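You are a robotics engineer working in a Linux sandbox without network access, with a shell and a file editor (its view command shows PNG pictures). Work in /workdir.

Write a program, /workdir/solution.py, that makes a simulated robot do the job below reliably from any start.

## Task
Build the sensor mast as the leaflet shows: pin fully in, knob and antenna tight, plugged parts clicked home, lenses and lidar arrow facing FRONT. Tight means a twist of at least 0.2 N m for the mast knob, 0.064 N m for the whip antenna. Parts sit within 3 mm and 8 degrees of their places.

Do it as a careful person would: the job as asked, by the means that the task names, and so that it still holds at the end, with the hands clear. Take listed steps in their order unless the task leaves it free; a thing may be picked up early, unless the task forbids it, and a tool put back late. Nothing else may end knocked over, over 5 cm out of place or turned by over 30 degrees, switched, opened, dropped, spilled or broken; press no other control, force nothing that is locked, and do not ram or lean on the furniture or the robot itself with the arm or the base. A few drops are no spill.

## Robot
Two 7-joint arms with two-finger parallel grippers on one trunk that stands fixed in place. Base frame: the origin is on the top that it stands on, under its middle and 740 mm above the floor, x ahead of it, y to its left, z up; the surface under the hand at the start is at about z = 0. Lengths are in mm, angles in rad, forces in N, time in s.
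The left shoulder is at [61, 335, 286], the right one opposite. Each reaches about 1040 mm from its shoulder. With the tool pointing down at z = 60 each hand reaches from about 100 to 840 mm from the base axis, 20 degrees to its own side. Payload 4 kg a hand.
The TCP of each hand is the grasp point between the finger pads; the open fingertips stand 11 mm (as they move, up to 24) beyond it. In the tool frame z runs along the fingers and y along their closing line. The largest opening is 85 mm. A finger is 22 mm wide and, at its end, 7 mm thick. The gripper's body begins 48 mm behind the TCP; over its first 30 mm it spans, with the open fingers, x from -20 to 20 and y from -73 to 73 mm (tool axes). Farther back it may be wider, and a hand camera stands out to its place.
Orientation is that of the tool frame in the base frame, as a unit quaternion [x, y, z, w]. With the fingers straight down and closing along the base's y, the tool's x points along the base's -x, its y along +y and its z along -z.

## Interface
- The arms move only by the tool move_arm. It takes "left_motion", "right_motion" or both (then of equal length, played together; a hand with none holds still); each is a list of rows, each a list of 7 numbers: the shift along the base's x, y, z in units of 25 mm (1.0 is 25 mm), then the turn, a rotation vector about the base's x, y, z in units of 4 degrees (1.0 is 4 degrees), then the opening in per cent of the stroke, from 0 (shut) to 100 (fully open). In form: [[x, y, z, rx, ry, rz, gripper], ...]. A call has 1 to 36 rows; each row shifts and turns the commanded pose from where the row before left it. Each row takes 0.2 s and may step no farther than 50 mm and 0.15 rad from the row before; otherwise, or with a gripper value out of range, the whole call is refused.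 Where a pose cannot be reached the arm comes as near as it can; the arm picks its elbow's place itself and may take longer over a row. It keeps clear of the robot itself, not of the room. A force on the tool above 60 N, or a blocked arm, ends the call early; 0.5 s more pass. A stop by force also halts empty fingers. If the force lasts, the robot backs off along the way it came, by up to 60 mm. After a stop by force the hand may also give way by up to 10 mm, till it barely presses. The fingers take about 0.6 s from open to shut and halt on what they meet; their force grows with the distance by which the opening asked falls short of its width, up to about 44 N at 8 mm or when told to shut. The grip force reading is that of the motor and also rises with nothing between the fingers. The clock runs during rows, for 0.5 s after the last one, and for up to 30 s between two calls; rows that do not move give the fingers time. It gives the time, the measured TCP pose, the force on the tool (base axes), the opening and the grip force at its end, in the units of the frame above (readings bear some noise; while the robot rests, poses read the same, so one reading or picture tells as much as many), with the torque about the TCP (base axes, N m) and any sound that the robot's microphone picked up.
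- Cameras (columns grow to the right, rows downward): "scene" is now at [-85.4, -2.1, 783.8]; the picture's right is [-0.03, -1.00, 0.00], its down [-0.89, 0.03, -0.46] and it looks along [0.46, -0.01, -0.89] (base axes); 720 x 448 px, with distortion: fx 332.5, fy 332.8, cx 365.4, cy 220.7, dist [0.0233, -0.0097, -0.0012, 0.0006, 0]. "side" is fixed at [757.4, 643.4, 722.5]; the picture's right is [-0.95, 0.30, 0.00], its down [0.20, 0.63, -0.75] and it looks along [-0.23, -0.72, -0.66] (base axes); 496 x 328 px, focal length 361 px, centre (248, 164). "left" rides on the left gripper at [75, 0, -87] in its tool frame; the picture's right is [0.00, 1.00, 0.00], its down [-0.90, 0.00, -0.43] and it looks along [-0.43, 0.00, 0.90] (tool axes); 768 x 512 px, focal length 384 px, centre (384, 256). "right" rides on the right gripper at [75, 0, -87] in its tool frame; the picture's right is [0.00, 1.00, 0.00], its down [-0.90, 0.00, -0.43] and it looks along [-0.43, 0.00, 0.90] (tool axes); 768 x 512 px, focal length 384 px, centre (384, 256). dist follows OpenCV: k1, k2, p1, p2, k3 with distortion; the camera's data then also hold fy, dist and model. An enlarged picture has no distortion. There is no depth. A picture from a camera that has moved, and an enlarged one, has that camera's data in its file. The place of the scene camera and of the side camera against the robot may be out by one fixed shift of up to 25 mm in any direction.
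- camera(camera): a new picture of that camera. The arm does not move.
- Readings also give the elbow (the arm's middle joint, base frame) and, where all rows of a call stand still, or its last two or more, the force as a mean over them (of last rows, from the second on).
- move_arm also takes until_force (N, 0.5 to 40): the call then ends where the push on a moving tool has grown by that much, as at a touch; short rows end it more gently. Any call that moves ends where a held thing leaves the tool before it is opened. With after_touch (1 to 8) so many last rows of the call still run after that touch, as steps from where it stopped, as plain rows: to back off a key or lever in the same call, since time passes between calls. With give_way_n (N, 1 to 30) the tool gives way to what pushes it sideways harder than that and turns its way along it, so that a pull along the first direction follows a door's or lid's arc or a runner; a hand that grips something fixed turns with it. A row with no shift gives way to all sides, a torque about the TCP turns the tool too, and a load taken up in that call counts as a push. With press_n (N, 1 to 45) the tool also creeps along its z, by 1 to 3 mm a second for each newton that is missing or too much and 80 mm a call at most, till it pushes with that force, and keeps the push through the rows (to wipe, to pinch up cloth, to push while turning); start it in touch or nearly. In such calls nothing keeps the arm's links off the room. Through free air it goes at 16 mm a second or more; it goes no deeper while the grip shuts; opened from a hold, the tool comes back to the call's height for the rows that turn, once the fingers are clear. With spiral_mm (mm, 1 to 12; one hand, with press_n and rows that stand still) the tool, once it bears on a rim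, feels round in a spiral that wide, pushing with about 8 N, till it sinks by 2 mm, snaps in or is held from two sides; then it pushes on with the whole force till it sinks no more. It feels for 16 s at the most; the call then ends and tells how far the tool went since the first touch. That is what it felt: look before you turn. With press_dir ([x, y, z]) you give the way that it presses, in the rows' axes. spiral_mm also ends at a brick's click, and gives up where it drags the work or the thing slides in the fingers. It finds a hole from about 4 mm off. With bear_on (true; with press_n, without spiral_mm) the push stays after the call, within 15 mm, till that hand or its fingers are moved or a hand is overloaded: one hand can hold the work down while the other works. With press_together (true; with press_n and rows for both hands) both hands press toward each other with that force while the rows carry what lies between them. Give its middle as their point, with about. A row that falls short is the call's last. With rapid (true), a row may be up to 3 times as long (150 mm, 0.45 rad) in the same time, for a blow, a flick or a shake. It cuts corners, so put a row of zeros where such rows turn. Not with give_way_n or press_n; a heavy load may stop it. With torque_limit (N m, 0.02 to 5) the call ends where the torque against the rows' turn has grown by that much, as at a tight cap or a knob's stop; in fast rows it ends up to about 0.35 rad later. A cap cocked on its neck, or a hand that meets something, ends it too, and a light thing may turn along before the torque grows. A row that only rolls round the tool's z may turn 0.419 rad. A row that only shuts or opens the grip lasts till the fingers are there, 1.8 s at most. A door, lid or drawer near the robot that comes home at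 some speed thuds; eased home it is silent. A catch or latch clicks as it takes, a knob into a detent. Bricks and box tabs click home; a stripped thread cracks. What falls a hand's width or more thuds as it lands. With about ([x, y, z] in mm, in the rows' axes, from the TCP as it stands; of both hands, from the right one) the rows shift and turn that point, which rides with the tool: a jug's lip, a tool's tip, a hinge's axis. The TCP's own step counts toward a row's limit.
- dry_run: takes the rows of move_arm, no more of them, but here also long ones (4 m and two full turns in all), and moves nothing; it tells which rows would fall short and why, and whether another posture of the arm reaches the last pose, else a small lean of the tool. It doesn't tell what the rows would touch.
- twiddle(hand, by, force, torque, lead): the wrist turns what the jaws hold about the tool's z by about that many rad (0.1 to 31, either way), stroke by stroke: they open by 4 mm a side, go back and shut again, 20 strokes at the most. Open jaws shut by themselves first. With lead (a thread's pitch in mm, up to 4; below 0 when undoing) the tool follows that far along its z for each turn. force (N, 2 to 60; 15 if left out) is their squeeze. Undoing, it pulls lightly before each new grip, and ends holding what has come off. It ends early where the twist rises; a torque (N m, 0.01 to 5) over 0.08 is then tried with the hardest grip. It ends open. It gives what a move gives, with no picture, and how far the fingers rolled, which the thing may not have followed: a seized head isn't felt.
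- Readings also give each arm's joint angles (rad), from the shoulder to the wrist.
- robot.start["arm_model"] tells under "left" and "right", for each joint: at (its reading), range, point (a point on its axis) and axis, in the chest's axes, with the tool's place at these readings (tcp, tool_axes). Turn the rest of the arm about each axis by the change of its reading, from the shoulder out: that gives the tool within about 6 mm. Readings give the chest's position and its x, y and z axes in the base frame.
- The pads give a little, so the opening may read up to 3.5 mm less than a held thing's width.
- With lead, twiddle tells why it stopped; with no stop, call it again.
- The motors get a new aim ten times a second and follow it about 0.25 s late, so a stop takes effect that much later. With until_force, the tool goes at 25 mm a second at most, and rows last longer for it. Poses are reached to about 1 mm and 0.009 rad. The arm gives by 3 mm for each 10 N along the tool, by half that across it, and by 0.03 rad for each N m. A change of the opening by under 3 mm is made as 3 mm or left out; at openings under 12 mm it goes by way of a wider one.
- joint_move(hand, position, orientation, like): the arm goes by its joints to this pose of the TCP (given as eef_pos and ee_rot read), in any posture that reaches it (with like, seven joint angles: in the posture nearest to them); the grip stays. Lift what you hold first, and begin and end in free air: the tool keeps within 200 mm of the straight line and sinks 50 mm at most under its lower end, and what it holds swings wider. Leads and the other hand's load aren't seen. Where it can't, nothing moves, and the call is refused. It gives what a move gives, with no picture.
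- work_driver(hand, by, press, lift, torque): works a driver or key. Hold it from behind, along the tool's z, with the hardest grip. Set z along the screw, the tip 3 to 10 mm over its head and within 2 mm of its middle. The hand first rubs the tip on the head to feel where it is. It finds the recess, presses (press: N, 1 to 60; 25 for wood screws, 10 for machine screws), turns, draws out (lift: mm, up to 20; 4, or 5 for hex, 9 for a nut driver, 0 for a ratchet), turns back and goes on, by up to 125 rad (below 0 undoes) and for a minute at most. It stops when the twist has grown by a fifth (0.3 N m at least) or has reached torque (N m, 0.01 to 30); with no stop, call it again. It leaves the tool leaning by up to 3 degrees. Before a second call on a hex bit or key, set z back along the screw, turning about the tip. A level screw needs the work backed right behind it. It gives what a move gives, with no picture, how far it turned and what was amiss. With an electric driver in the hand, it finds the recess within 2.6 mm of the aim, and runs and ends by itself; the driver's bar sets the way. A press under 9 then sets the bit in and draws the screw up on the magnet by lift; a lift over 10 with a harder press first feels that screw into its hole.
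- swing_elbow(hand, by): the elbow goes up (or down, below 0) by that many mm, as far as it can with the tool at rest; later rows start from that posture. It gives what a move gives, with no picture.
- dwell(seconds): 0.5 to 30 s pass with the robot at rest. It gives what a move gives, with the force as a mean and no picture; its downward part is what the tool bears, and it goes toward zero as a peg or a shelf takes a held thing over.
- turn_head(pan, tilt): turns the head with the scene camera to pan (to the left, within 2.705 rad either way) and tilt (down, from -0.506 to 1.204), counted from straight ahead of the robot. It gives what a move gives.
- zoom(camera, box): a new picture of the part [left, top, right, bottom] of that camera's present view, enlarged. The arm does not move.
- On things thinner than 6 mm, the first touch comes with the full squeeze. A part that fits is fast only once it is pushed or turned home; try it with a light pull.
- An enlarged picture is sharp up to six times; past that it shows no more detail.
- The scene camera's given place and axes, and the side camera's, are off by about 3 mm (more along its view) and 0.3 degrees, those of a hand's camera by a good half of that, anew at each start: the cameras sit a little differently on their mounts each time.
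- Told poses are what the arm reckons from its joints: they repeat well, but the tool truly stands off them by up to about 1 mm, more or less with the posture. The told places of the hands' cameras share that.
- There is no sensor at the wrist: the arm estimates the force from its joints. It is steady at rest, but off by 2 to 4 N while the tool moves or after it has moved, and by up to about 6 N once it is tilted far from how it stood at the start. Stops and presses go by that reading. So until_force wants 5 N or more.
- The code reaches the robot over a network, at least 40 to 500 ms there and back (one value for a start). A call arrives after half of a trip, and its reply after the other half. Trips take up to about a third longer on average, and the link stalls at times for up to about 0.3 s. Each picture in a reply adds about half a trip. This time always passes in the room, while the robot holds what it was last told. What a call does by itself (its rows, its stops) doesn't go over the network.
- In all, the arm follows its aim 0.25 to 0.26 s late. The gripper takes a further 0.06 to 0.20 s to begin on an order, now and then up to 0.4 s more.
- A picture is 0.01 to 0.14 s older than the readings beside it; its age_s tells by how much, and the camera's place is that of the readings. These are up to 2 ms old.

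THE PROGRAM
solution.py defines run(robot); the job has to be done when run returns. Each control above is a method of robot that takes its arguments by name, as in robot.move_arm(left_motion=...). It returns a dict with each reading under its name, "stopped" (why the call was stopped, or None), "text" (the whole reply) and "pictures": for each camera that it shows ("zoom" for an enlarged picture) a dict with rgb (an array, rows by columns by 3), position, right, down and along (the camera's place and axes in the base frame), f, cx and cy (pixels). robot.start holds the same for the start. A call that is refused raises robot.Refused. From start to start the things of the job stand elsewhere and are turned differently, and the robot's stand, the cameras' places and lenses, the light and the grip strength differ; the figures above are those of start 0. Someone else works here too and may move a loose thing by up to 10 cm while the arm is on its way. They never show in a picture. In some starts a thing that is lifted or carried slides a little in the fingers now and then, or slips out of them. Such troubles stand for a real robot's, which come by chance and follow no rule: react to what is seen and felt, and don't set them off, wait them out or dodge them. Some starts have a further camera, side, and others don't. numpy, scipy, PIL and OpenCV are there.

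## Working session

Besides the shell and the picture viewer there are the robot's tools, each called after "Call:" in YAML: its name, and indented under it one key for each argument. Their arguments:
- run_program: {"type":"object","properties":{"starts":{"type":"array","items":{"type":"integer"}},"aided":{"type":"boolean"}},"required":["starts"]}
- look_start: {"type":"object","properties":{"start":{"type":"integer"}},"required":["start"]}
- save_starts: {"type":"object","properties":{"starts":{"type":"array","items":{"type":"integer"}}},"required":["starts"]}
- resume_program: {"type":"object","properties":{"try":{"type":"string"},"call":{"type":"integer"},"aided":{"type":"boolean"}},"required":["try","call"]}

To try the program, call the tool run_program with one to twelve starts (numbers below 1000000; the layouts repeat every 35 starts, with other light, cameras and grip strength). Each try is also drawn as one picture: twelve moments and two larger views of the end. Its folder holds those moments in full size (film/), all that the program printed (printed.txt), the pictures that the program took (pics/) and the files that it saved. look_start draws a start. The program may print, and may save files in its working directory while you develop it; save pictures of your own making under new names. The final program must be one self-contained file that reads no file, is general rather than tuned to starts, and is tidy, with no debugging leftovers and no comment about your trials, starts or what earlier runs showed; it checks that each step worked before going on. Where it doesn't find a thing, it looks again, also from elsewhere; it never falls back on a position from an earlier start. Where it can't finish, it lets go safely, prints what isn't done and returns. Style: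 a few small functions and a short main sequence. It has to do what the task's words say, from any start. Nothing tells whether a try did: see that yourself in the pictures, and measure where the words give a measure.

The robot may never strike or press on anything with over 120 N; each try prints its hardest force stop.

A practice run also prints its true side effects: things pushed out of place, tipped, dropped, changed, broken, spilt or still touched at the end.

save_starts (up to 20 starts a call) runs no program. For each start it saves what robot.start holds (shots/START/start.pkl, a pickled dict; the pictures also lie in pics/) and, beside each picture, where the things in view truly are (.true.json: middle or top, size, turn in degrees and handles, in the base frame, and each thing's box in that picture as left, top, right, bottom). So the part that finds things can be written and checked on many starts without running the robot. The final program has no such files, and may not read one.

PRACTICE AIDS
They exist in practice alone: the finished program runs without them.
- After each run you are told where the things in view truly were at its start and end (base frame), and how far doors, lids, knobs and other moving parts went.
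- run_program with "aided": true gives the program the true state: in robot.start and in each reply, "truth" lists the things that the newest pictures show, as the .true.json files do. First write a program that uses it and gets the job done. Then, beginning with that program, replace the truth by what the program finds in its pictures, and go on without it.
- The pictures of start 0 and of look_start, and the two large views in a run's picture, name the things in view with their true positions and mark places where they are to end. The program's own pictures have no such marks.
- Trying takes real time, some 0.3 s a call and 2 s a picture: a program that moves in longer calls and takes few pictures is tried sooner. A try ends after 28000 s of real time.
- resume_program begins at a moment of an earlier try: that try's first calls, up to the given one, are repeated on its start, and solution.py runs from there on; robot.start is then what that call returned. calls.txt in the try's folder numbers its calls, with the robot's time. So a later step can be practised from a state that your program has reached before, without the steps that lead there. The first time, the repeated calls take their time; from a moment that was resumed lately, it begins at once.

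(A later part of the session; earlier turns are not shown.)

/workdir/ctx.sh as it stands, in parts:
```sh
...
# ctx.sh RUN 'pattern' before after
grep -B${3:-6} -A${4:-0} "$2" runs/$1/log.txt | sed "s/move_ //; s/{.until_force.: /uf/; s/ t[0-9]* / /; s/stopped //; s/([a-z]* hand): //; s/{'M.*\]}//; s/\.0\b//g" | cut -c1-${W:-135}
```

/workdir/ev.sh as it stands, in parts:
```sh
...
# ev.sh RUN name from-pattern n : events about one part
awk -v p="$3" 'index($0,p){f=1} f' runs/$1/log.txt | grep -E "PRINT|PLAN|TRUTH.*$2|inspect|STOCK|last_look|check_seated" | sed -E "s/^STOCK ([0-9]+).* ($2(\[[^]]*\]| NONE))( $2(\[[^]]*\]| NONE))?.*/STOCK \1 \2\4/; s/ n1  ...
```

```bash
cd /workdir && n=$(grep -n "INJECT drop lidar" runs/038_start181/log.txt | cut -d: -f1); tail -n +$n runs/038_start181/log.txt | grep -v "settle\|find_leaflet\|find_again board" | sed "s/move_ //; s/{.until_force.: /uf/; s/ t[0-9]* / /; s/stopped //; s/([a-z]* hand): //; s/{'M.*\]}//; s/\.[0-9]\b//g; s/ F \[.*\] w/ w/" | awk '/^  #/{if(p!="")q=p; p=$0; next} {if(p!="")print p; p=""; print}' | cut -c1-175 | head -60
```

```text
PRINT INJECT drop lidar 5
  #213 r [-19 -19 47]  p [475 122 195] w 56  
PRINT lidar: dropped on purpose
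  #223 l joint   p [719 297 399] w 0  
   fit83 find_again deck m0.75 n1 d [0 -2 -0] [0 -0 0] mid [501 178 110] tilt [0]
STOCK 4 beacon[109 153 11] receiver[295 260 26] lamp[749 329 24] lamp[175 57 21] camera[275 197 29] camera[781 266 34] lidar NONE
  #237 r joint   p [181 98 413] w 56  
   fit89 find_again deck m0.70 n1 d [-0 0 -0] [0 -0 -0] mid [500 178 109] tilt [0]
STOCK 10 beacon[108 154 10] receiver[295 261 23] lamp[747 329 25] lamp[173 56 20] camera[274 197 31] camera[781 266 31] lidar[581 -88 26]
  #243 l joint   p [454 155 269] w 0  
   fit91 look_in_seat lidar m0.77 n1 d [-1 0 0] [0 -0 0] mid [499 145 130] tilt [1]
  #252 r joint   p [82 154 148] w 56  
   fit95 inspect beacon m0.84 n1 d [0 0 2] [63 4 1] mid [108 153 12] tilt [92]
PLAN beacon cost 4 left  w 22 tilts 52 40 tip [0 -0 20] cpu 3
  #258 r joint   p [380 -570 429] w 56  
PRINT beacon: no free way for the left arm
  #266 l joint   p [718 299 399] w 30  
   fit101 find_again deck m0.73 n1 d [-0 1 -0] [0 -0 0] mid [500 179 109] tilt [0]
STOCK 4 receiver[295 262 23] lamp[746 329 29] lamp[173 56 32] camera[274 199 37] camera[780 267 34] beacon[108 154 10]
  #274 r joint   p [82 154 147] w 56  
   fit105 inspect beacon m0.84 n1 d [0 -0 2] [-155 -14 -2] mid [108 154 11] tilt [91]
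PLAN beacon cost 7 left  w 22 tilts 62 30 tip [0 1 18] cpu 6
  #286 l joint   p [37 145 48] w 30  
   fit107 last_look beacon m0.87 n225 d [-2 -0 -0] [0 0 0] mid [106 153 11] tilt [91]
  #291 l [0 0 45] uf20} p [83 150 67] w 22  
PRINT beacon: no free way for the left arm
  #292 l [0 0 35] uf15} p [82 151 102] w 22  
#293 joint_move REFUSED it found no way there; nothing moved
  #294 l joint   p [92 164 198] w 22  
#295 joint_move REFUSED it found no way there; nothing moved
  #300 l joint   p [580 380 393] w 22  
#301 joint_move REFUSED it found no way there; nothing moved
  #306 l joint   p [498 320 118] w 0 the held thing left the tool {'heard': 'thud'}
    TRUTH status beacon [477 342 22] 56 91
  #317 r joint   p [167 73 398] w 56  
   fit112 find_again deck m0.70 n1 d [0 -1 0] [0 -0 -0] mid [500 178 109] tilt [0]
STOCK 4 receiver[295 260 26] lamp[758 327 11] lamp[174 56 22] camera[274 198 31] camera[782 264 38] beacon NONE
  #330 l joint   p [790 396 400] w 0  
   fit118 find_again deck m0.69 n1 d [0 -0 0] [0 -0 0] mid [500 178 110] tilt [0]
STOCK 10 receiver[295 260 26] lamp[174 56 23] lamp[747 327 24] camera[274 198 29] camera[780 265 31] beacon[476 342 16]
  #334 l joint   p [451 115 261] w 0  
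   fit120 look_in_seat beacon m0.09 n1 d [0 -1 12] [15 23 -0] mid [455 157 140] tilt [28]
  #338 l joint   p [527 363 145] w 0  
   fit124 inspect beacon m0.81 n1 d [0 0 6] [104 -88 0] mid [476 342 22] tilt [92]
PLAN beacon cost 5 left  w 22 tilts 22 70 tip [0 -5 18] cpu 3
  #341 l joint   p [503 326 90] w 30  
   fit126 last_look beacon m0.88 n198 d [-0 -0 -0] [0 0 0] mid [476 341 22] tilt [92]
  #351 l [0 0 -94]  p [444 179 169] w 22  
   fit127 sight_host deck m0.00 n1 d [0 0 0] [0 0 0] mid [500 178 110] tilt [0]
PRINT beacon: the deck is not where it was
  #367 r joint   p [166 72 398] w 56  
   fit132 find_again deck m0.73 n1 d [-0 1 0] [0 -0 0] mid [500 179 110] tilt [0]
STOCK 4 receiver[294 261 27] lamp[173 57 22] lamp[754 324 23] camera[273 199 31] camera[781 267 30] beacon NONE
  #380 l joint   p [788 398 399] w 30  
   fit138 find_again deck m0.71 n1 d [-0 0 0] [0 -0 -0] mid [499 179 110] tilt [0]
STOCK 10 receiver[295 261 26] lamp[174 56 23] lamp[748 328 23] camera[274 198 30] camera[780 266 31] beacon NONE
  #390 r joint   p [166 73 398] w 56  
   fit144 find_again deck m0.73 n1 d [0 -0 0] [0 -0 0] mid [500 179 110] tilt [0]
STOCK 4 receiver[294 259 29] lamp[745 324 34] lamp[174 56 22] camera[274 199 38] camera[781 266 38] beacon NONE
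  #403 l joint   p [789 398 399] w 30  
```

```bash
cd /workdir && ls && cat build.sh && wc -l src/*.py && diff -rq src src_038; ls runs | tail -20
```

```text
ba.py
ba0.py
ba2.py
base.py
build.sh
chk.py
chk2.py
crop.py
ctx.sh
dev_basic.py
dev_collect.py
dev_drag.py
dev_drop.py
dev_wrap.py
dims.py
e1.py
e2.py
e3.py
e4.py
ed.py
ev.sh
exp_base.py
exp_deck.py
final_033.py
g1.out
g2.out
grab.py
grabl.py
grabr.py
im.py
jm.npy
lg.py
lib.py
mont.py
mz.py
o1.txt
o2.txt
pics
pin.py
pinv.py
rect.py
replay.py
runs
shots
solution.py
src
src_017
src_022
src_023
src_026
src_027
src_028
src_029
src_032
src_033
src_036
src_038
st.py
start0
summ.py
t.py
t1.py
t10.py
t11.py
t12.py
t13.py
t14.py
t15.py
t16.py
t17.py
t18.py
t19.py
t2.py
t20.py
t21.py
t22.py
t23.py
t24.py
t25.py
t26.py
t27.py
t28.py
t29.py
t3.py
t30.py
t31.py
t32.py
t33.py
t34.py
t35.py
t36.py
t37.py
t4.py
t40.py
t41.py
t42.py
t43.py
t44.py
t5.py
t6.py
t7.py
t8.py
t9.py
tr.py
v
views.py
#!/bin/sh
# build.sh [final]
cd /workdir; if [ "$1" = final ]; then cat src/*.py > solution.py; else cat src/*.py dev_wrap.py > solution.py; fi; python3 -c "compile(open('solution.py').read(),'s','exec')"; wc -l solution.py
   87 src/a_geom.py
  133 src/b_shape.py
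  161 src/c_kit.py
   68 src/d_chain.py
  160 src/e_fit.py
  160 src/f_sight.py
  300 src/g_hand.py
  209 src/h_bench.py
  207 src/i_plan.py
  377 src/j_job.py
 1862 total
036_start171
036_start172
036_start173
036_start199
037_start174
037_start175
037_start176
037_start177
037_start178
037_start179
037_start180
037_start181
038_start174
038_start175
038_start176
038_start177
038_start178
038_start179
038_start180
038_start181
```

```bash
cd /workdir && cat src/j_job.py
```

```text
# ------------------------------------------------------------------ handling the parts

def look_at(hand, shape, at, screens):
    return hand.look(screens, place(at @ shift(shape.middle)), 2 * shape.radius + 36)


def set_out(bench, hand, opening, goal):
    """Draws empty fingers back until they have room to take an opening, and goes to a posture with it."""
    sweep = np.vstack([gripper_points(round(width))[0] for width in np.linspace(hand.width, opening, 5)])
    backs = np.outer(np.arange(0, 61, 10), -hand.tool[:3, 2])
    back = backs[np.argmax(clearance(bench.obstacles(), carry(shift(backs) @ hand.tool, sweep), 8).min(1))]
    if back.any():
        hand.glide(back, 14)
    hand.grip(opening)
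    bench.go(hand, goal)
    hand.clicked = False


def last_look(bench, hand, part):
    """The pose of a part as the hand that is about to take it sees it."""
    shape = part.kind.shape
    view = look_at(hand, shape, part.at, bench.things(part))
    if view.sees(carry(part.at, shape.rough.skin)).mean() < 0.5:
        return part.at
    at, matches = fit(shape, part.at, [view], 2, (1.5, 1.5, 0.1, 0.005, 0.005, 0.02))
    if matches.mean() < 0.75 * GOOD_MATCH:
        bench.doubted[part.kind.name].append(place(part.at))
        raise Trouble("it no longer lies where it was")
    return at


def pick(bench, part, move):
    hand = move.hand
    set_out(bench, hand, move.width + PLAY, move.approach)
    part.at = last_look(bench, hand, part) @ move.twin
    hand.glide_to(part.at @ move.grip @ shift(-35 * Z))
    hand.glide_to(part.at @ move.grip, 5, until_force=14)
    if length(gap(hand.tool, part.at @ move.grip)[:3]) > 3:
        raise Trouble("the fingers met something on their way to it")
    hand.grip(0)
    missed = move.width - hand.width - 0.5  # more than nothing where a pad has passed by a peg or a lens
    if not -3 < missed < (14 if move.aside and part.kind.flat_sides else 3):
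        raise Trouble("the fingers did not close on it as planned")
    off = place(inverse(hand.tool) @ part.at @ move.grip)
    off[1] = (missed > 3) * np.copysign(missed / 2, -place(inverse(move.grip) @ shift(part.kind.heart))[1])
    hand.load, hand.held = part, shift(off) @ inverse(move.grip)
    if hand.glide(LIFT * Z, 5, until_force=20)["stopped"]:
        let_go(hand)
        raise Trouble("it does not come free")


def sight_load(hand, screens):
    """Finds how the load sits between the pads. One picture tells little about its distance from the
    camera, so that is left as it was, unless the load has plainly sagged or swung."""
    shape, tool = hand.load.kind.shape, hand.tool
    view = look_at(hand, shape, hand.load_at, screens)
    sight, fall = tool @ turn(Y, [-36, np.arctan2(-tool[2, 0], -tool[2, 2]) / DEG])
    at, matches = fit(shape, hand.load_at, [view], 1.5, (2, 0.5, 0.1, 0.005, 0.01, 0.02), sight[:3, :3])
    swings = tool @ shift(10 * Z) @ turn(Y, [0, -6, 6, -13, 13]) @ shift(-10 * Z) @ hand.held
    slid, match = best_fit(shape, product(shift(np.outer(np.arange(0, 25, 4), fall[:3, 2])), swings), [view],
                           reach=1.5, doubt=(0.1, 0.5, 2, 0.01, 0.06, 0.03), axes=fall[:3, :3])
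    if max(match, matches.mean()) < GOOD_MATCH:
        raise Trouble("it does not sit in the fingers as it should")
    plainly = match > 1.15 * matches.mean() or length(gap(hand.load_at, at)[:3]) > 2 and match > matches.mean()
    hand.held = inverse(tool) @ (slid if plainly else at)


def let_go(hand):
    if hand.load:
        hand.release()
    if not hand.opening:
        hand.grip(hand.width + PLAY)
    hand.withdraw(-BACK_OFF * hand.tool[:3, 2], 14)


def set_down(hand, target):
    """Lowers the load until it touches, however low it hangs, and lets go."""
    if not hand.glide_to(shift(12 * Z) @ target @ inverse(hand.held), 3, until_force=9)["stopped"]:
        hand.glide(-20 * Z, 1.5, until_force=7)
    let_go(hand)


def bring(bench, part, move):
    """Takes a part to its target; at a rest it is set down."""
    bench.shunned += [part.at @ move.twin @ move.grip, move.target @ move.grip]
    pick(bench, part, move)
    bench.go(move.hand, move.arrival)
    if move.aside:
        sight_load(move.hand, bench.things())
        set_down(move.hand, move.target)


def put_back(bench, hand):
    """Sets a load that may have slid down on bare board, or else where it was taken."""
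    part, held = hand.load, hand.held
    poses = np.vstack([part.at[None], free_rests(bench, part)])
    rests = Station(bench, part, poses, (inverse(held)[None], np.r_[hand.width], np.r_[0]), (LIFT + SAG) * Z)
    swing = length(gap(hand.load_at, poses)[:, 3:5])
    costs = rests.costs[hand][:, 0] + swing + 5 * (np.arange(len(poses)) == 0)
    if hand.room_after(bench.obstacles(), [SAG * Z]) > 5:
        hand.glide(SAG * Z, 5, until_force=15)
        hand.held = inverse(hand.tool) @ shift(-SAG * Z) @ hand.load_at
    for best in np.argsort(costs)[:min(6, np.isfinite(costs).sum())]:
        with contextlib.suppress(NoWay):
            bench.go(hand, rests.arrival(hand, best, 0))
            hand.held = held
            return set_down(hand, poses[best])
    hand.glide(-hand.tool[2, 3] * Z, 3, until_force=7)
    let_go(hand)


def shove(bench, part):
    """Pushes a part that leaves no room for a grip into the open."""
    move, step = plan_shove(bench, part)
    hand = move.hand
    set_out(bench, hand, 0, move.approach)
    if not hand.glide_to(move.target @ move.grip, 5, until_force=9)["stopped"]:
        hand.glide(step, 3, until_force=9)
        part.at = shift(step - 7 * unit(step)) @ part.at
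    hand.withdraw(-3 * unit(step) - BACK_OFF * hand.tool[:3, 2], 8)


def make_room(bench, part):
    """Sets aside a loose neighbour of a part that cannot be gripped; failing that, the part is pushed."""
    point = part.middle
    near = [other for other in bench.loose() if other.at is not None and 0 < length(other.middle - point) < NEAR]
    for other in sorted(near, key=lambda other: length(other.middle - point)):
        inspect(bench, other)
        move = plan_removal(bench, other, point)
        if move.hand:
            return bring(bench, other, move)
        inspect(bench, part)
    shove(bench, part)


def clear_hands(bench):
    """Sets down what a hand still holds, and draws it back into free air."""
    for hand in bench.hands * 3:
        with contextlib.suppress(Trouble):
            if hand.load:
                put_back(bench, hand)
            elif not hand.opening and hand.width > 3 or hand.room(bench.obstacles(), hand.angles[None]) < 6:
                let_go(hand)


# ------------------------------------------------------------------ fitting the parts

def peek(bench, hand, host):
    """Shifts the hand aside until its camera sees the host past the load."""
    offsets = grid(*[np.arange(-160, 161, 40)] * 2).reshape(-1, 3)
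    view, points = hand.look([(hand.load.kind.shape, hand.load_at)]), carry(host.at, host.kind.shape.rough.skin)
    seen = np.array([view.sees(points - offset).mean() for offset in offsets])
    free = hand.room_after(bench.obstacles(), offsets) > 10
    hand.glide(offsets[np.argmax(free * seen - length(offsets) / 400)], 15)


def sight_host(bench, hand, host):
    """Finds the foot or the deck anew; the hand moves for that where it would see it hidden or edge on."""
    start, rise = hand.aim, (110 + place(host.at - hand.tool @ hand.mount)) * Z
    if hand.load and hand.load.kind.shape is DECK:
        peek(bench, hand, host)
    elif rise[2] > 45 and hand.room_after(bench.obstacles(), np.outer([0.3, 0.6, 1], rise)).min() > 4:
        hand.glide(rise, 15)
    view = hand.look(bench.things(host) + ([(hand.load.kind.shape, hand.load_at)] if hand.load else []))
    if hand.aim is not start:
        hand.glide_to(start, 15)
    at, matches = fit(host.kind.shape, host.at, [view], 2.5, (1.5, 1.5, 0.7, 0.003, 0.003, 0.02))
    if matches.mean() < GOOD_MATCH:
        raise Trouble(f"the {host.kind.name} is not where it was")
    bench.move(host, at)


def line_up(bench, hand, host, seat):
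    """Brings the load to just outside its seat."""
    sight_host(bench, hand, host)
    sight_load(hand, bench.things())
    kind, tool = hand.load.kind, host.at @ seat @ inverse(hand.held)
    askew = kind.pitch and length(carry(hand.held, np.outer([0, 25], Z))[:, :2]).max() > 2
    if askew or clearance(bench.obstacles(), carry(tool, gripper_points(round(hand.width))[0])).min() < -1:
        raise Trouble("it has slid too far in the fingers")
    hand.glide_to(host.at @ seat @ shift((kind.depth + 5) * Z) @ inverse(hand.held), 6)


def press(hand, way, force, **options):
    return hand.glide(0 * Z, rest=9, press_n=force, press_dir=unit(way).tolist(), **options)


def enter(bench, hand, host, seat):
    """Feeds the load into its seat, and tells how far it still stands out. Where it is blocked at the
    mouth, it draws back, looks again and feels round."""
    kind = hand.load.kind
    entered = 2.9 if kind.flat_sides else 5.3  # a load that stops within so many mm has passed the mouth
    for tries, lift in enumerate((0, 0, 1.5, -1.5) if kind.shape is PIN else (0, 0, 0)):
        line_up(bench, hand, host, shift(lift * Z) @ seat)
        home = host.at @ shift(lift * Z) @ seat
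        hand.glide_to(home @ shift(-1.5 * Z) @ inverse(hand.held), 3, until_force=9)
        if tries and kind.shape is not PIN and place(inverse(home) @ hand.load_at)[2] > entered:
            press(hand, -Z, 10, spiral_mm=4)
        short = place(inverse(home) @ hand.load_at)[2]
        if kind.shape is PIN and 3.5 < short < 32:
            return short
        if hand.clicked or abs(short) < entered:
            return 0
        hand.withdraw((kind.depth + HOVER - short) * home[:3, 2], 8)
    raise Trouble("it does not enter its seat")


def click_home(bench, hand, part, forces):
    """Presses harder and harder until the plug clicks, leaning a little inward so that the foot stays down."""
    height, inward = hand.tool[2, 3], place(bench.foot.at) - 900 * Z - place(part.at)
    for force in forces:
        if hand.clicked or hand.tool[2, 3] < height - 10:
            break
        press(hand, inward, force, give_way_n=2)


def screw_on(hand, home):
    """Sets the load on its stud and turns it tight; if it binds too soon, it is undone again."""
    kind, rolled, stop = hand.load.kind, 0, None
    hand.glide(-home[:3, 2] * 12, 2, until_force=7)
    hand.release().at = home
    while not stop and rolled < 2 * kind.run_down + 10:
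        reply = hand.twiddle(30, torque=kind.torque, lead=kind.pitch)
        rolled, stop = rolled + reply["fingers rolled"], reply["stopped"]
    if "twist" not in (stop or ""):
        raise Trouble("it does not come tight")
    if rolled < kind.run_down / 2:
        hand.twiddle(-rolled - 4, lead=-kind.pitch)
        raise Trouble("it binds before it is down")


def seat_load(bench, hand, host, seat):
    """Screws or plugs the load in, as far as the grip allows, and tells how far it then stands out."""
    part = hand.load
    if part.kind.pitch:
        line_up(bench, hand, host, seat)
        screw_on(hand, host.at @ seat)
    short = enter(bench, hand, host, seat) if hand.load else 0
    part.at = host.at @ seat
    if part.kind.clicks:
        click_home(bench, hand, part, (12, 20))
    elif hand.load and part.kind.shape is not PIN:
        press(hand, -Z, 12)
    return short


def check_seated(bench, hand, part, host, seat):
    """Looks whether the part sits in its seat; in doubt it finds the stand anew and looks from other sides."""
    shape = part.kind.shape
    if shape is not DECK:
        with contextlib.suppress(Trouble):
            sight_host(bench, hand, host)
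    for again in (False, True):
        if again:
            follow_kit(bench, bench.overviews(carry(bench.kit, SURVEYS[0][1:3])))
        part.at = host.at @ seat
        views = close_views(bench, part) if again else [look_at(hand, shape, part.at, bench.things(part))]
        at, match = best_fit(shape, part.at @ shift(np.outer([0, 3, 6], Z)), views, reach=1 + again,
                             axes=part.at[:3, :3], doubt=(0.2 + again, 0.2 + again, 3, 0.01, 0.01, 0.03))
        if match > 0.75 * GOOD_MATCH and place(inverse(part.at) @ at)[2] < 4:
            return
    raise Trouble("it is not to be seen in its seat")


def fingertip_push(bench, part):
    """Pushes a fitted part fully home with the shut fingertips; to a level one they swing in from the wrist."""
    swing = np.cross(part.at[:3, 2], Z)
    way_out = np.r_[part.at[:3, 2] * (HOVER + 40 * length(swing)), 0.22 * swing]
    holds = touches(part.kind.shape.corners[:, 2].max(), 10 if part.kind.clicks else 90)
    station = Station(bench, part, part.at[None] @ shift(3 * length(swing) * Z), holds, way_out, back_off=0)
    move = best_move(part, station, station)
    if move.hand is None:
        raise Trouble("no hand can reach its top")
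    hand = move.hand
    bench.shunned.append(part.at @ move.grip)
    set_out(bench, hand, 0, move.arrival)
    if part.kind.clicks:
        sight_host(bench, hand, part.host)
    hand.glide_to(part.at @ shift(9 * Z) @ move.grip, 5, until_force=9)
    hand.glide_to(part.at @ shift(-4 * Z) @ move.grip, 1, until_force=8)
    short = place(inverse(part.at) @ hand.tool @ inverse(move.grip))[2]
    if part.kind.clicks:
        click_home(bench, hand, part, (20, 27, 33, 39, 45, 45))
    hand.withdraw(way_out, 8)
    part.home = hand.clicked if part.kind.clicks else short < 4
    if not part.home:
        raise Trouble("it does not go fully home")


def advance(bench, part, host, seats):
    """Moves a part into one of the seats, or to where it can be gripped better."""
    inspect(bench, part)
    move = plan(bench, part, host.at @ seats)
    if move.hand is None:
        return make_room(bench, part)
    hand, seat = move.hand, inverse(host.at) @ move.target
    bring(bench, part, move)
    if not move.aside:
        short = seat_load(bench, hand, host, seat)
        let_go(hand)
        check_seated(bench, hand, part, host, seat @ shift(short * Z))
        part.host, part.at = host, host.at @ seat
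        part.home = hand.clicked if part.kind.clicks else not short


# ------------------------------------------------------------------ the job

def look_in_seat(bench, part, host, seat):
    """Looks whether a strayed part has dropped into its seat; if it needs no click or twist, it stays there."""
    kind, home, last_seen = part.kind, host.at @ seat, part.at
    part.at = home
    at, match = best_fit(kind.shape, home @ shift(np.outer([0, 8, 16, 24], Z)), close_views(bench, part), reach=3)
    part.at, there = at if match > CLEAR_MATCH else last_seen, inverse(home) @ at
    inside = length(there[:2, 3]) < 3 and abs(there[2, 3]) < (32 if kind.shape is PIN else 3)
    square = there[2, 2] > 0.98 and (there[0, 0] > 0.98 or kind.twins > 1)
    if match > CLEAR_MATCH and inside and square and not (kind.clicks or kind.pitch):
        part.host, part.at, part.home = host, home, kind.shape is not PIN


def install(bench, name):
    """Fits a loose part of the kind, a strayed one first, into one of its free seats."""
    part = max(bench.loose(name), key=bench.strayed)
    bench.parts.append(bench.parts.pop(bench.parts.index(part)))  # after a failure its twin goes first
    host = bench.part(next(host for kind, host, _ in STEPS if kind == name))
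    taken = [place(inverse(host.at) @ other.at) for other in bench.parts if other.host is host]
    seats = [seat for kind, _, seat in STEPS if kind == name and all(length(place(seat) - at) > 5 for at in taken)]
    if bench.strayed(part):
        look_in_seat(bench, part, host, min(seats, key=lambda seat: length(place(host.at @ seat - part.left_at))))
    for _ in range(8):
        if not part.host:
            advance(bench, part, host, np.array(seats))
    if not part.host:
        raise Trouble("no grip leads to its seat")
    return part


def persist(bench, what, step, subject, tries):
    """Tries a step several times; after each trouble the hands are cleared and the table is looked over."""
    bench.shunned.clear()
    for again in range(tries):
        try:
            if again:
                survey(bench)
            return step(bench, subject)
        except Trouble as trouble:
            print(f"{what}: {trouble}")
            clear_hands(bench)
    raise Trouble(f"gave up on the {what}")


def look_round(bench):
    for hand in bench.hands:
        hand.glide((400 - hand.tool[2, 3]) * Z, 40)
        hand.calibrate()
    aim_cameras(bench, find_kit(bench) + survey(bench) + close_views(bench, bench.foot))


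def run(robot):
    bench = Bench(robot)
    try:
        look_round(bench)
        for name, _, _ in STEPS:
            part = persist(bench, name, install, name, 10)
            if not part.home:
                persist(bench, f"push on the {name}", fingertip_push, part, 3)
            if name in ("knob", "antenna", "receiver"):  # the pin creeps out as the mast is rocked
                with contextlib.suppress(Trouble):
                    persist(bench, "push on the pin", fingertip_push, bench.part("pin"), 1)
        persist(bench, "last push on the pin", fingertip_push, bench.part("pin"), 3)
        print("The sensor mast is built.")
    except Trouble as trouble:
        print(f"Not finished: {trouble}. Still loose: {[part.kind.name for part in bench.loose()]}")
    for hand in bench.hands:
        with contextlib.suppress(Trouble):
            travel(hand, hand.rest, bench.obstacles() + bench.other(hand).body())
```

```bash
cd /workdir && cat src/a_geom.py src/c_kit.py src/f_sight.py
```

```text
"""Builds the sensor mast: finds each part with the hand cameras, plans a grip and fits it."""
import contextlib
import itertools
from dataclasses import dataclass, replace
from functools import cached_property, lru_cache, reduce

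import cv2
import numpy as np
from scipy.spatial import ConvexHull
from scipy.spatial.transform import Rotation

# ------------------------------------------------------------------ poses (4 x 4, mm)

X, Y, Z = np.eye(3)
DEG = np.pi / 180


def pose(rotation=np.eye(3), position=(0, 0, 0)):
    out = np.zeros(np.broadcast_shapes(np.shape(rotation)[:-2], np.shape(position)[:-1]) + (4, 4))
    out[..., :3, :3], out[..., :3, 3], out[..., 3, 3] = rotation, position, 1
    return out


def shift(vector):
    return pose(position=vector)


def over(x, y, z=0):
    return shift([x, y, z])


def turn(axis, degrees):
    return pose(Rotation.from_rotvec(np.multiply.outer(np.multiply(degrees, DEG), axis)).as_matrix())


def inverse(a):
    return np.linalg.inv(a)


def carry(a, points):
    return points @ np.swapaxes(a[..., :3, :3], -1, -2) + a[..., None, :3, 3]


def place(a):
    return a[..., :3, 3]


def length(vectors):
    return np.sqrt(np.sum(np.square(vectors), axis=-1))


def unit(vectors):
    return vectors / np.maximum(length(vectors), 1e-9)[..., None]


def between(points, low, high):
    inside = (points > low) & (points < high)
    return inside[..., 0] & inside[..., 1] & inside[..., -1]


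def gap(a, b):
    """The shift and the turn, in base axes, that lead from pose a to pose b."""
    spin = b[..., :3, :3] @ np.swapaxes(a[..., :3, :3], -1, -2)
    spin = Rotation.from_matrix(spin.reshape(-1, 3, 3)).as_rotvec().reshape(spin.shape[:-1])
    return np.concatenate([place(b) - place(a), spin], axis=-1)


def nudge(a, step):
    """Pose a after a shift and, if the step has one, a turn about its own origin, both in base axes."""
    if step.shape[-1] == 3:
        return shift(step) @ a
    return pose(Rotation.from_rotvec(step[..., 3:]).as_matrix() @ a[..., :3, :3], place(a) + step[..., :3])


def product(*poses):
    """Every chain of one pose from each of the given sets."""
    return reduce(lambda a, b: (a.reshape(-1, 1, 4, 4) @ b).reshape(-1, 4, 4), poses)


def grid(xs, ys, z=0):
    return np.stack(np.broadcast_arrays(*np.meshgrid(xs, ys), z), -1).astype(float)


LEANS = turn(Z, np.arange(120) * 137.508) @ turn(Y, np.arccos(np.linspace(1, -1, 120)) / DEG)
DIRECTIONS = LEANS[:, :3, 2]


# ------------------------------------------------------------------ the kit and the gripper
# Each part has its origin where it seats, z up and its front toward -y. The kit's origin lies on
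# the table under the middle of the foot.

BOARD_PAINT, MAT, WOOD, BLACK, GREY, WHITE, STEEL, BRASS, YELLOW, ORANGE, RED, GREEN, BLUE, GLASS, PAPER = range(15)
BOARD_TOP, FOOT_TOP, PIN_HEIGHT, SOCKET_TOP, DECK_TOP = 11, 26, 42, 61, 114


def facing(y, z):
    return over(0, y, z) @ turn(X, 90)


def peg(paint, *sizes, at=np.eye(4)):
    return solid(paint, (0, *sizes), (-5.3, *sizes), (-7.5, *np.subtract(sizes, 1)), at=at)


def rails(x, y, half_length, apart):
    return [prism(WOOD, BOARD_TOP, 20, half_length, 4.5, at=over(x, y + side)) for side in (-apart, apart)]


MAST_STAND = over(-135, -100, BOARD_TOP)
BOARD = Shape([prism(BOARD_PAINT, 0, BOARD_TOP, 359, 159, 12, at=over(0, -5))], spacing=24)
LABEL = Shape([prism(WHITE, 0, BOARD_TOP, 55, 10, at=over(0, -152))], spacing=24)
RESTS = Shape([rail for x in (-310, -225, 225, 310) for rail in rails(x, -100, 15, 9.5)]
              + rails(190, -15, 15, 10.5) + rails(290, 85, 15, 12.5) + rails(175, 80, 23, 10.5)
              + [prism(WOOD, BOARD_TOP, 29, 4.5, 45, at=over(x, 78)) for x in (-298, -178)]
              + [prism(STEEL, BOARD_TOP, 20, 3, at=over(x, y)) for x, y in ((290, -10), (-135, -35))]
              + [prism(WOOD, BOARD_TOP, 29, 16, 4, at=over(120, -75)),
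                 prism(WOOD, BOARD_TOP, 19, 15, 4, at=over(120, -116)),
                 prism(WOOD, 0, 10, 22, 22, at=MAST_STAND)], spacing=6)
FOOT = Shape([prism(GREY, 13.5, FOOT_TOP, 69.8, 59.8, 11.5), prism(GREY, FOOT_TOP, SOCKET_TOP, 18.9, 18.9),
              prism(WHITE, FOOT_TOP, FOOT_TOP + 0.1, 18.2, 7.2, at=over(36, -34))],
             [mouth(over(0, 0, SOCKET_TOP), 14.6, 14.6), mouth(over(0, 0, SOCKET_TOP - 1.8), 12.7, 12.7),
              mouth(facing(-18.9, PIN_HEIGHT), 5)], 4)
FOOT_ON_BOARD = Shape(FOOT.solids + [prism(BOARD_PAINT, 10, BOARD_TOP, 100, 95)], spacing=7)
LEAFLET = Shape([prism(PAPER, 2, 303, 210, 2, at=over(0, -95) @ turn(X, -30)), prism(PAPER, 0, 4, 150, 95),
                 *[(PAPER, ConvexHull([[x, y, z] for x in sides for y, z in ((-90, 0), (90, 0), (20, 190))]))
                   for sides in ((-112, -108), (108, 112))]], spacing=20)
LEAFLET_SHADE = Shape([prism(PAPER, 0, 30, 235, 150, at=over(0, 50))], spacing=90)
MAST_HOLE = facing(-12.3, 16)
MAST = Shape([solid(STEEL, (0, 11.4, 11.4), (1.5, 12.3, 12.3), (80, 12.3, 12.3)),
              solid(STEEL, (80, 3.8), (108.5, 3.8), (110, 3))],
             [mouth(turn(Z, side) @ MAST_HOLE, 4.5) for side in (0, 180)], 3.5)
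PIN = Shape([solid(RED, (0, 7.5), (0.9, 8.4), (19.1, 8.4), (20, 7.5)), prism(STEEL, 20, 20.2, 3.9),
             solid(STEEL, (0, 2.7), (-41, 2.7), (-43, 1.5))], spacing=2)
DECK = Shape([prism(WHITE, -4, 0, 106, 60, 12.5, at=over(0, 14)), prism(WHITE, 0, 12, 15.8),
              prism(GREY, -18, -4, 18, 18), prism(BRASS, 0, 2, 6, at=over(88, 54)),
              prism(STEEL, 2, 11.5, 2.6, at=over(88, 54))],
             [mouth(over(x, y, -0.7), *sizes) for x, y, *sizes in (
                 (-82, -27, 10.2, 4.1), (82, -27, 10.2, 4.1), (-40, -29, 5.2, 4.1), (40, -29, 5.2, 4.1),
                 (-74, 42, 7.2, 7.2), (52, 30, 5.1), (-14, 47, 4.1), (14, 47, 2.7))]
             + [mouth(over(0, 0, 11.7), 4.2)], 6)
KNOB = Shape([prism(BRASS, 0, 11, 8.5), prism(BLUE, 11, 24, 14.6)], [mouth(over(0, 0, 23), 4.2)], 2.2)
ANTENNA = Shape([prism(BRASS, 0, 12.5, 8.2), solid(BLACK, (12.5, 8.3), (36, 8.3), (41.6, 4.1)),
                 solid(BLACK, (41.6, 4.1), (69.8, 3.5), (72.3, 2))])
LIDAR = Shape([prism(GREY, 0, 15.2, 23.9), prism(BLACK, 15.2, 36, 22.4),
               solid(GREY, (36, 23.5), (40.6, 23.5), (42, 17)),
               peg(STEEL, 4, at=over(-14, 0)), peg(STEEL, 2.5, at=over(14, 0)),
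               (WHITE, ConvexHull([[x, y, z] for x, y in ((-9, 4), (9, 4), (0, -17)) for z in (42, 42.1)]))],
              spacing=3.2)
BEACON = Shape([peg(BLACK, 4.8), prism(BLACK, 0, 12, 11.3),
                solid(ORANGE, (12, 10.9), (31, 10.9), (36.6, 8.9), (40, 4.9))], spacing=2.2)
RECEIVER = Shape([peg(BLACK, 7, 7), prism(GREEN, 0, 14, 21, 21, 8.4), prism(GREEN, 14, 18, 17, 17, 8.3)], spacing=3)
LAMP = Shape([peg(BLACK, 5, 4), prism(YELLOW, 0, 27.9, 10.8, 9.8, 3),
              solid(STEEL, (0, 9.1), (4.3, 9.1), (5.2, 8.2), at=facing(-9.8, 16))], spacing=2.2)
CAMERA = Shape([peg(BLACK, 10, 4), prism(BLACK, 0, 34, 18, 13, 4), prism(BLACK, 0, 13, 10, at=facing(-13, 18)),
                prism(STEEL, 7.7, 9.5, 10.7, at=facing(-13, 18)), prism(GLASS, 13, 13.1, 7.8, at=facing(-13, 18))],
               spacing=2.8)


@dataclass(eq=False)
class Kind:
    """A kind of part: how it is spotted, gripped, set down and fitted."""
    name: str
    shape: Shape
    marks: tuple  # the paints by which it is spotted
    blot: float  # the radius of the patch that they show
    twins: int  # how many turns about its z look the same and fit the same
    pinches: list  # middle, closing line, width and any extra cost of each place where it can be held
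    soles: tuple  # the sides on which it may be set down
    heights: tuple = (25,)  # about how far over the table its patch may lie
    depth: float = 7.5  # how far it goes into its seat
    pitch: float = 0  # of its thread
    torque: float = 0  # with which it is tightened
    run_down: float = 0  # about how many rad it takes to screw it on
    clicks: bool = False
    flat_sides: bool = False

    @cached_property
    def heart(self):
        return self.shape.skin[np.isin(self.shape.paints, self.marks)].mean(0)

    @cached_property
    def turns(self):
        return turn(Z, np.arange(self.twins) * 360 / self.twins)


def all_round(z, width, crosswise=0):
    """Pinches all round a part; closing along its x costs `crosswise`."""
    return [(z * Z, line, width, crosswise * line[0] ** 2) for line in turn(Z, np.arange(0, 180, 15))[:, :3, 0]]


ROUND = 24
KINDS = {kind.name: kind for kind in (
    Kind("deck", DECK, (WHITE,), 58, 1, all_round(6.5, 32, 8), (-Z,), depth=40),  # best closed along its rails
    Kind("pin", PIN, (RED,), 9, ROUND, [(15 * Z, X, 17), (21 * Z, X, 17)], (Y,), depth=43),
    Kind("knob", KNOB, (BLUE,), 13, ROUND, [(17 * Z, X, 29)], (-Z, Y),
         depth=10, pitch=1.25, torque=0.32, run_down=38),
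    Kind("beacon", BEACON, (ORANGE,), 12, ROUND, [(20 * Z, X, 22)], (Y,), clicks=True),
    Kind("receiver", RECEIVER, (GREEN,), 20, 4, [(8 * Z, X, 42), (5.3 * Z, Z, 25.5, 1)],
         (-Z, Y), clicks=True, flat_sides=True),
    Kind("lamp", LAMP, (YELLOW,), 12, 1, [(17 * Z, X, 22), (17 * Z - 2.5 * Y, Y, 25), (10.3 * Z, Z, 35.5)],
         (Y, X, -X), clicks=True, flat_sides=True),
    Kind("lidar", LIDAR, (GREY, WHITE), 24, 1, all_round(17, 48), (-Z, Y), heights=(50,)),
    Kind("camera", CAMERA, (BLACK,), 17, 1, [(19 * Z, X, 36), (19.5 * Z - 6.5 * Y, Y, 39), (13.3 * Z, Z, 41.5)],
         (-Z, Y, X, -X), heights=(35,), clicks=True, flat_sides=True),
    Kind("antenna", ANTENNA, (BLACK,), 8, ROUND, [(25 * Z, X, 16.5)], (-Z, Y), (18, 42),
         depth=9.5, pitch=1, torque=0.15, run_down=19),
    Kind("mast", MAST, (STEEL,), 12, 2, [(66 * Z, X, 25), (66 * Z, Y, 25)], (-Z, X, Y), (32, 93), 35))}

STAND = (FOOT, MAST, PIN, DECK)
PIN_SEAT = facing(-19.2, PIN_HEIGHT)
# The leaflet's steps in their order: the part, what takes it, and its seat there.
STEPS = [("mast", "foot", over(0, 0, FOOT_TOP)), ("pin", "foot", PIN_SEAT), ("deck", "foot", over(0, 0, DECK_TOP)),
         ("knob", "deck", over(0, 0, 12)), ("antenna", "deck", over(88, 54, 2)), ("lidar", "deck", over(0, 47)),
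         ("beacon", "deck", over(52, 30)), ("receiver", "deck", over(-74, 42)),
         ("lamp", "deck", over(-40, -29)), ("lamp", "deck", over(40, -29)),
         ("camera", "deck", over(-82, -27)), ("camera", "deck", over(82, -27))]

FULL_OPENING = 85.2
TRUNK = Shape([prism(GREY, 0, 345, 55, at=over(60, y)) for y in (-330, 330)]
              + [prism(GREY, 0, 140, 54), prism(GREY, 60, 850, 75, 45, at=over(-90, 0))], spacing=80)
TRUNK_SHADE = Shape([prism(GREY, 0, 200, 80, at=over(60, y)) for y in (-330, 330)], spacing=90)
MOUNT = pose(np.transpose([[0, 1, 0], [-0.9028, 0, -0.4301], [-0.4301, 0, 0.9028]]), [75, 0, -87.2])
PALM = Shape([solid(BLACK, (-49, 20, 22), (-80, 20, 42), (-100, 20, 40)), prism(BLACK, -170, -100, 39),
              prism(BLACK, -120, -83, 13, 17, at=over(-43, 0)), prism(BLACK, -115, -82, 28, 13, at=over(69, 0)),
              prism(BLACK, -170, -135, 22, 46, at=over(57, 0))], spacing=14)


def tip(opening):
    """How far the fingertips stand beyond the TCP."""
    return np.sqrt(57 ** 2 - (opening / 2 - 5.5) ** 2) - 32.3


def pads(opening):
    outline = [*ring(0, 10.85, 18.65, 5)[:10, :2], (-10.85, -18.65), (10.85, -18.65)]
    return [(BLACK, ConvexHull([[x, side * (opening / 2 + y), z + tip(opening) - 18.6] for x, z in outline
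                                for y in layer])) for side in (-1, 1) for layer in ((0, 1.4), (1.4, 6.5))]


@lru_cache(64)
def fingers(opening):
    """The pads, their backs and the links that carry them."""
    y, z = opening / 2, tip(opening)
    plates = ((8, [(y + 6, z - 6), (y + 13.5, z - 8), (y + 13.5, z - 40), (y + 6, z - 40)]),
              (14, [(y + 2, z - 38), (y + 30, z - 44), (64 + y / 7, -62 - y * 0.65), (30, -85), (y + 2, z - 50)]),
              (19.5, [(y * 0.7, z - 58), (y * 0.7 + 16, z - 58), (22, -83), (5, -83)]))
    return Shape(pads(opening) + [(BLACK, ConvexHull([[x, side * a, b] for x in (-half, half) for a, b in outline]))
                                  for half, outline in plates for side in (-1, 1)], spacing=11)


# ------------------------------------------------------------------ recognising things

ON_TABLE = (9, 9, 0.01, 1e-5, 1e-5, 0.1)  # the doubt about a thing that stands level at a known height
GOOD_MATCH, CLEAR_MATCH = 0.4, 0.55  # shares of a shape's edges that the pictures bear out


def paint_score(shape, poses, views):
    """For each pose, the area that the shape explains better than the table does, and its whole area."""
    total, back = np.zeros((2, len(poses))), inverse(poses)
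    for view in views:
        pixels = view.pixels(shape.skin, poses)
        likeness = view.likeness.take(pixels + shape.paints * view.free.size) * view.free.take(pixels)
        area = shape.skin_seen(place(back @ view.camera))
        total += [np.sum(area * likeness, 1), area.sum(1)]
    return total


def distinct(poses, twins):
    """Which poses differ from all those before them."""
    z_alike, x_alike = (poses[:, :3, axis] @ poses[:, :3, axis].T for axis in (2, 0))
    x_alike = np.abs(np.sin(np.arccos(np.clip(x_alike, -1, 1)) * twins / 2)) < 0.13 * twins
    near = length(place(poses)[:, None] - place(poses)) < 10
    return ~np.triu((z_alike > 0.97) & x_alike & near, 1).any(0)


def storey(height):
    """About the height of what lies under a thing: the table or the mounted deck."""
    return np.where(height > 100, DECK_TOP - 5, 0)


def search(shape, poses, views, wobble, twins=1, effort=300):
    """Lets the best of the given poses climb to where the shape's paints suit the views; best first."""
    dice, pivot = np.random.default_rng(0), shift(shape.middle)
    scores = np.concatenate([paint_score(shape.rough, batch, views)[0]
                             for batch in np.array_split(poses, len(poses) // 2000 + 1)])
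    for keep, size in zip(np.geomspace(effort / 2, effort / 20, 14).astype(int), np.geomspace(1, 0.12, 14)):
        poses = poses[np.argsort(-scores)[:2 * keep]]
        poses = poses[distinct(poses, twins)][:keep]
        brood = 3 * effort // len(poses)
        steps = dice.normal(size=(len(poses) * brood, 6)) * wobble * size
        steps[::brood] = 0
        trials = nudge(np.repeat(poses @ pivot, brood, 0), steps) @ inverse(pivot)
        if wobble[2]:
            lowest = trials[:, 2, 3] + (trials[:, 2, :3] @ shape.corners.T).min(1)
            trials[:, 2, 3] += np.clip(lowest, storey(lowest) - 1, storey(lowest) + FOOT_TOP) - lowest
        scores = paint_score(shape, trials, views)[0]
        best = scores.reshape(-1, brood).argmax(1) + np.arange(len(poses)) * brood
        poses, scores = trials[best], scores[best]
    poses = poses[np.argsort(-scores)]
    return poses[distinct(poses, twins)]


def best_fit(shape, poses, views, **options):
    """Fits from each pose; gives the fit that suits paints and edges best, and the share of its edges that match."""
    poses, matches = zip(*(fit(shape, at, views, **options) for at in poses))
    explained, whole = paint_score(shape, np.array(poses), views)
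    edges = np.array([np.sum(match - 0.3) for match in matches]) / max(map(len, matches))
    best = np.argmax(explained / whole.max() + 1.5 * edges)
    return poses[best], matches[best].mean()


def settle(shape, at, match, views):
    """Takes a part that seems to lean only a little as level, where the views bear that out as well."""
    up, pivot = at[2, :3], shift(shape.middle)
    square = up * (np.repeat([length(up[:2]), abs(up[2])], [2, 1]) > 0.13)
    lean = pose(Rotation.align_vectors([up], [square])[0].as_matrix())
    flat, matches = fit(shape, at @ pivot @ lean @ inverse(pivot), views, 1.5, (3, 3, 3, 1e-4, 1e-4, 0.1))
    return (flat, matches.mean()) if matches.mean() > 0.92 * match else (at, match)


def cross_hole(at, views):
    """Above 0 where the views show the mast's hole as this pose has it, below 0 where on the other faces."""
    total, span, faces = 0, np.arange(-3, 3.1, 0.5), at @ turn(Z, [0, 90, 180, 270]) @ MAST_HOLE
    for view, (sign, face) in itertools.product(views, zip((1, -1, 1, -1), faces)):
        points = carry(face, grid(span, span + 1, 0.3).reshape(-1, 3))
        squareness = unit(place(view.camera) - place(face)) @ face[:3, 2]
        if squareness > 0.15 and view.sees(points).all():
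            contrast = sample(view.logs[..., 1], view.project(points).reshape(len(span), -1, 2)).std(1).mean()
            total += sign * squareness * np.log(contrast / 0.035 + 0.1)
    return total


def spots(kind, views, kit, heights):
    """Where on the table the views show a blot of the kind's paints, and how clearly; the clearest first."""
    found = []
    for height in heights:
        points = carry(kit, grid(np.arange(-520, 560, 3), np.arange(-230, 300, 3), height))
        marked, free = 0, np.float32(0.3)
        for view in views:
            pixels = view.pixels(points.reshape(-1, 3)).reshape(points.shape[:2])
            marked += (np.maximum(view.likeness[list(kind.marks)].max(0), 0) * view.free).take(pixels)
            free += view.free.take(pixels)
        inner, outer = (np.divide(*(cv2.GaussianBlur(image, (0, 0), kind.blot * size) for image in (marked, free)))
                        for size in (0.2, 0.55))
        blots = inner - 1.3 * outer
        peaks = (blots == cv2.dilate(blots, np.ones((int(kind.blot) | 1,) * 2))) & (blots > 0.12)
        found += zip(blots[peaks], points[peaks])
    return sorted(found, key=lambda spot: -spot[0])


def guesses(kind, spot, views, effort=300):
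    """The poses in which a part may rest on a level top at the spot."""
    poses = product(turn(Z, np.arange(0, 360, 15)), kind.shape.lies)
    poses[:, :3, 3] += (spot - place(poses @ shift(kind.heart))) * [1, 1, 0] + (storey(spot[2]) + 8) * Z
    return search(kind.shape, poses, views, [*[kind.shape.radius / 8] * 3, 0, 0, 0.15], kind.twins, effort)


def evidence(shape, at, views):
    """How well the views bear a pose out, by its paints and by its edges."""
    total, count = 0, 0.7
    for view in views:
        seen = view.free.take(view.pixels(shape.rough.skin, at[None])).mean()
        explained, whole = paint_score(shape, at[None], [view])[:, 0]
        total += explained / whole + 2 * seen * (edge_pull(shape, at, view, 1.5)[2].mean() - 0.3)
        count += seen
    return total / count


def locate(kind, views, kit, doubted, upstairs):
    """The rough pose of the likeliest part of a kind in views of the whole table, or None."""
    found = [(1, kit @ MAST_STAND)] if kind.shape is MAST and not doubted else []
    heights = [*kind.heights, *[kind.heights[0] + DECK_TOP - BOARD_TOP] * upstairs]
    for clearness, spot in spots(kind, views, kit, heights)[:4 + len(doubted)]:
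        near = [view for view in views if view.free.take(view.pixels(spot[None]))]
        if near:
            found.append((clearness, best_fit(kind.shape, guesses(kind, spot, near, 100)[:2], near)[0]))
    merits = [2 * clearness + evidence(kind.shape, at, views)
              - 0.6 * sum(length(place(at) - point) < 40 for point in doubted) for clearness, at in found]
    return found[np.argmax(merits)][1] if max(merits, default=0) > 0.7 else None


def recognise(kind, rough, views):
    """The pose of a part in close views, and the share of its edges that they bear out."""
    shape, heart = kind.shape, shift(kind.heart)
    resting = guesses(kind, place(rough @ heart), views)
    tumbled = product(shift(place(resting[0] @ heart)), LEANS, turn(Z, np.arange(0, 360 / kind.twins, 20)))
    tumbled = search(shape, tumbled @ inverse(heart), views, np.repeat([shape.radius / 8, 0.15], 3), kind.twins)
    at, _ = best_fit(shape, [rough, *resting[:4], *tumbled[:4]], views)
    flips = at @ heart @ pose(Rotation.create_group("O").as_matrix()) @ inverse(heart)
    flips = search(shape, flips, views, np.repeat([shape.radius / 8, 0], 3), kind.twins, 160)
    at, match = settle(shape, *best_fit(shape, [at, *flips[:6]], views), views)
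    return at @ turn(Z, 90 * (shape is MAST and cross_hole(at, views) < 0)), match


def find_standing(shape, views, pitch):
    """The likeliest poses of a large thing that stands upright somewhere on the table."""
    places = shift(grid(np.arange(50, 900, pitch), np.arange(-600, 600, pitch)))
    poses = product(places, turn(Z, np.arange(0, 360, 20)))
    return search(shape, poses, views, [pitch / 3, pitch / 3, 0, 0, 0, 0.1], effort=200)


def find_again(shape, at, views, reach):
    """The pose of a level thing that may have been pushed some way; while it is hidden, the last one seen."""
    span = np.arange(-120, 121, 20)
    poses = product(at, shift(grid(span, span)), turn(Z, [-20, 0, 20]))
    rough = search(shape, poses, views, [7, 7, 0, 0, 0, 0.1], effort=100)[0]
    found, match = best_fit(shape, [at, rough], views, reach=reach, doubt=ON_TABLE)
    return found if match > GOOD_MATCH else at
```

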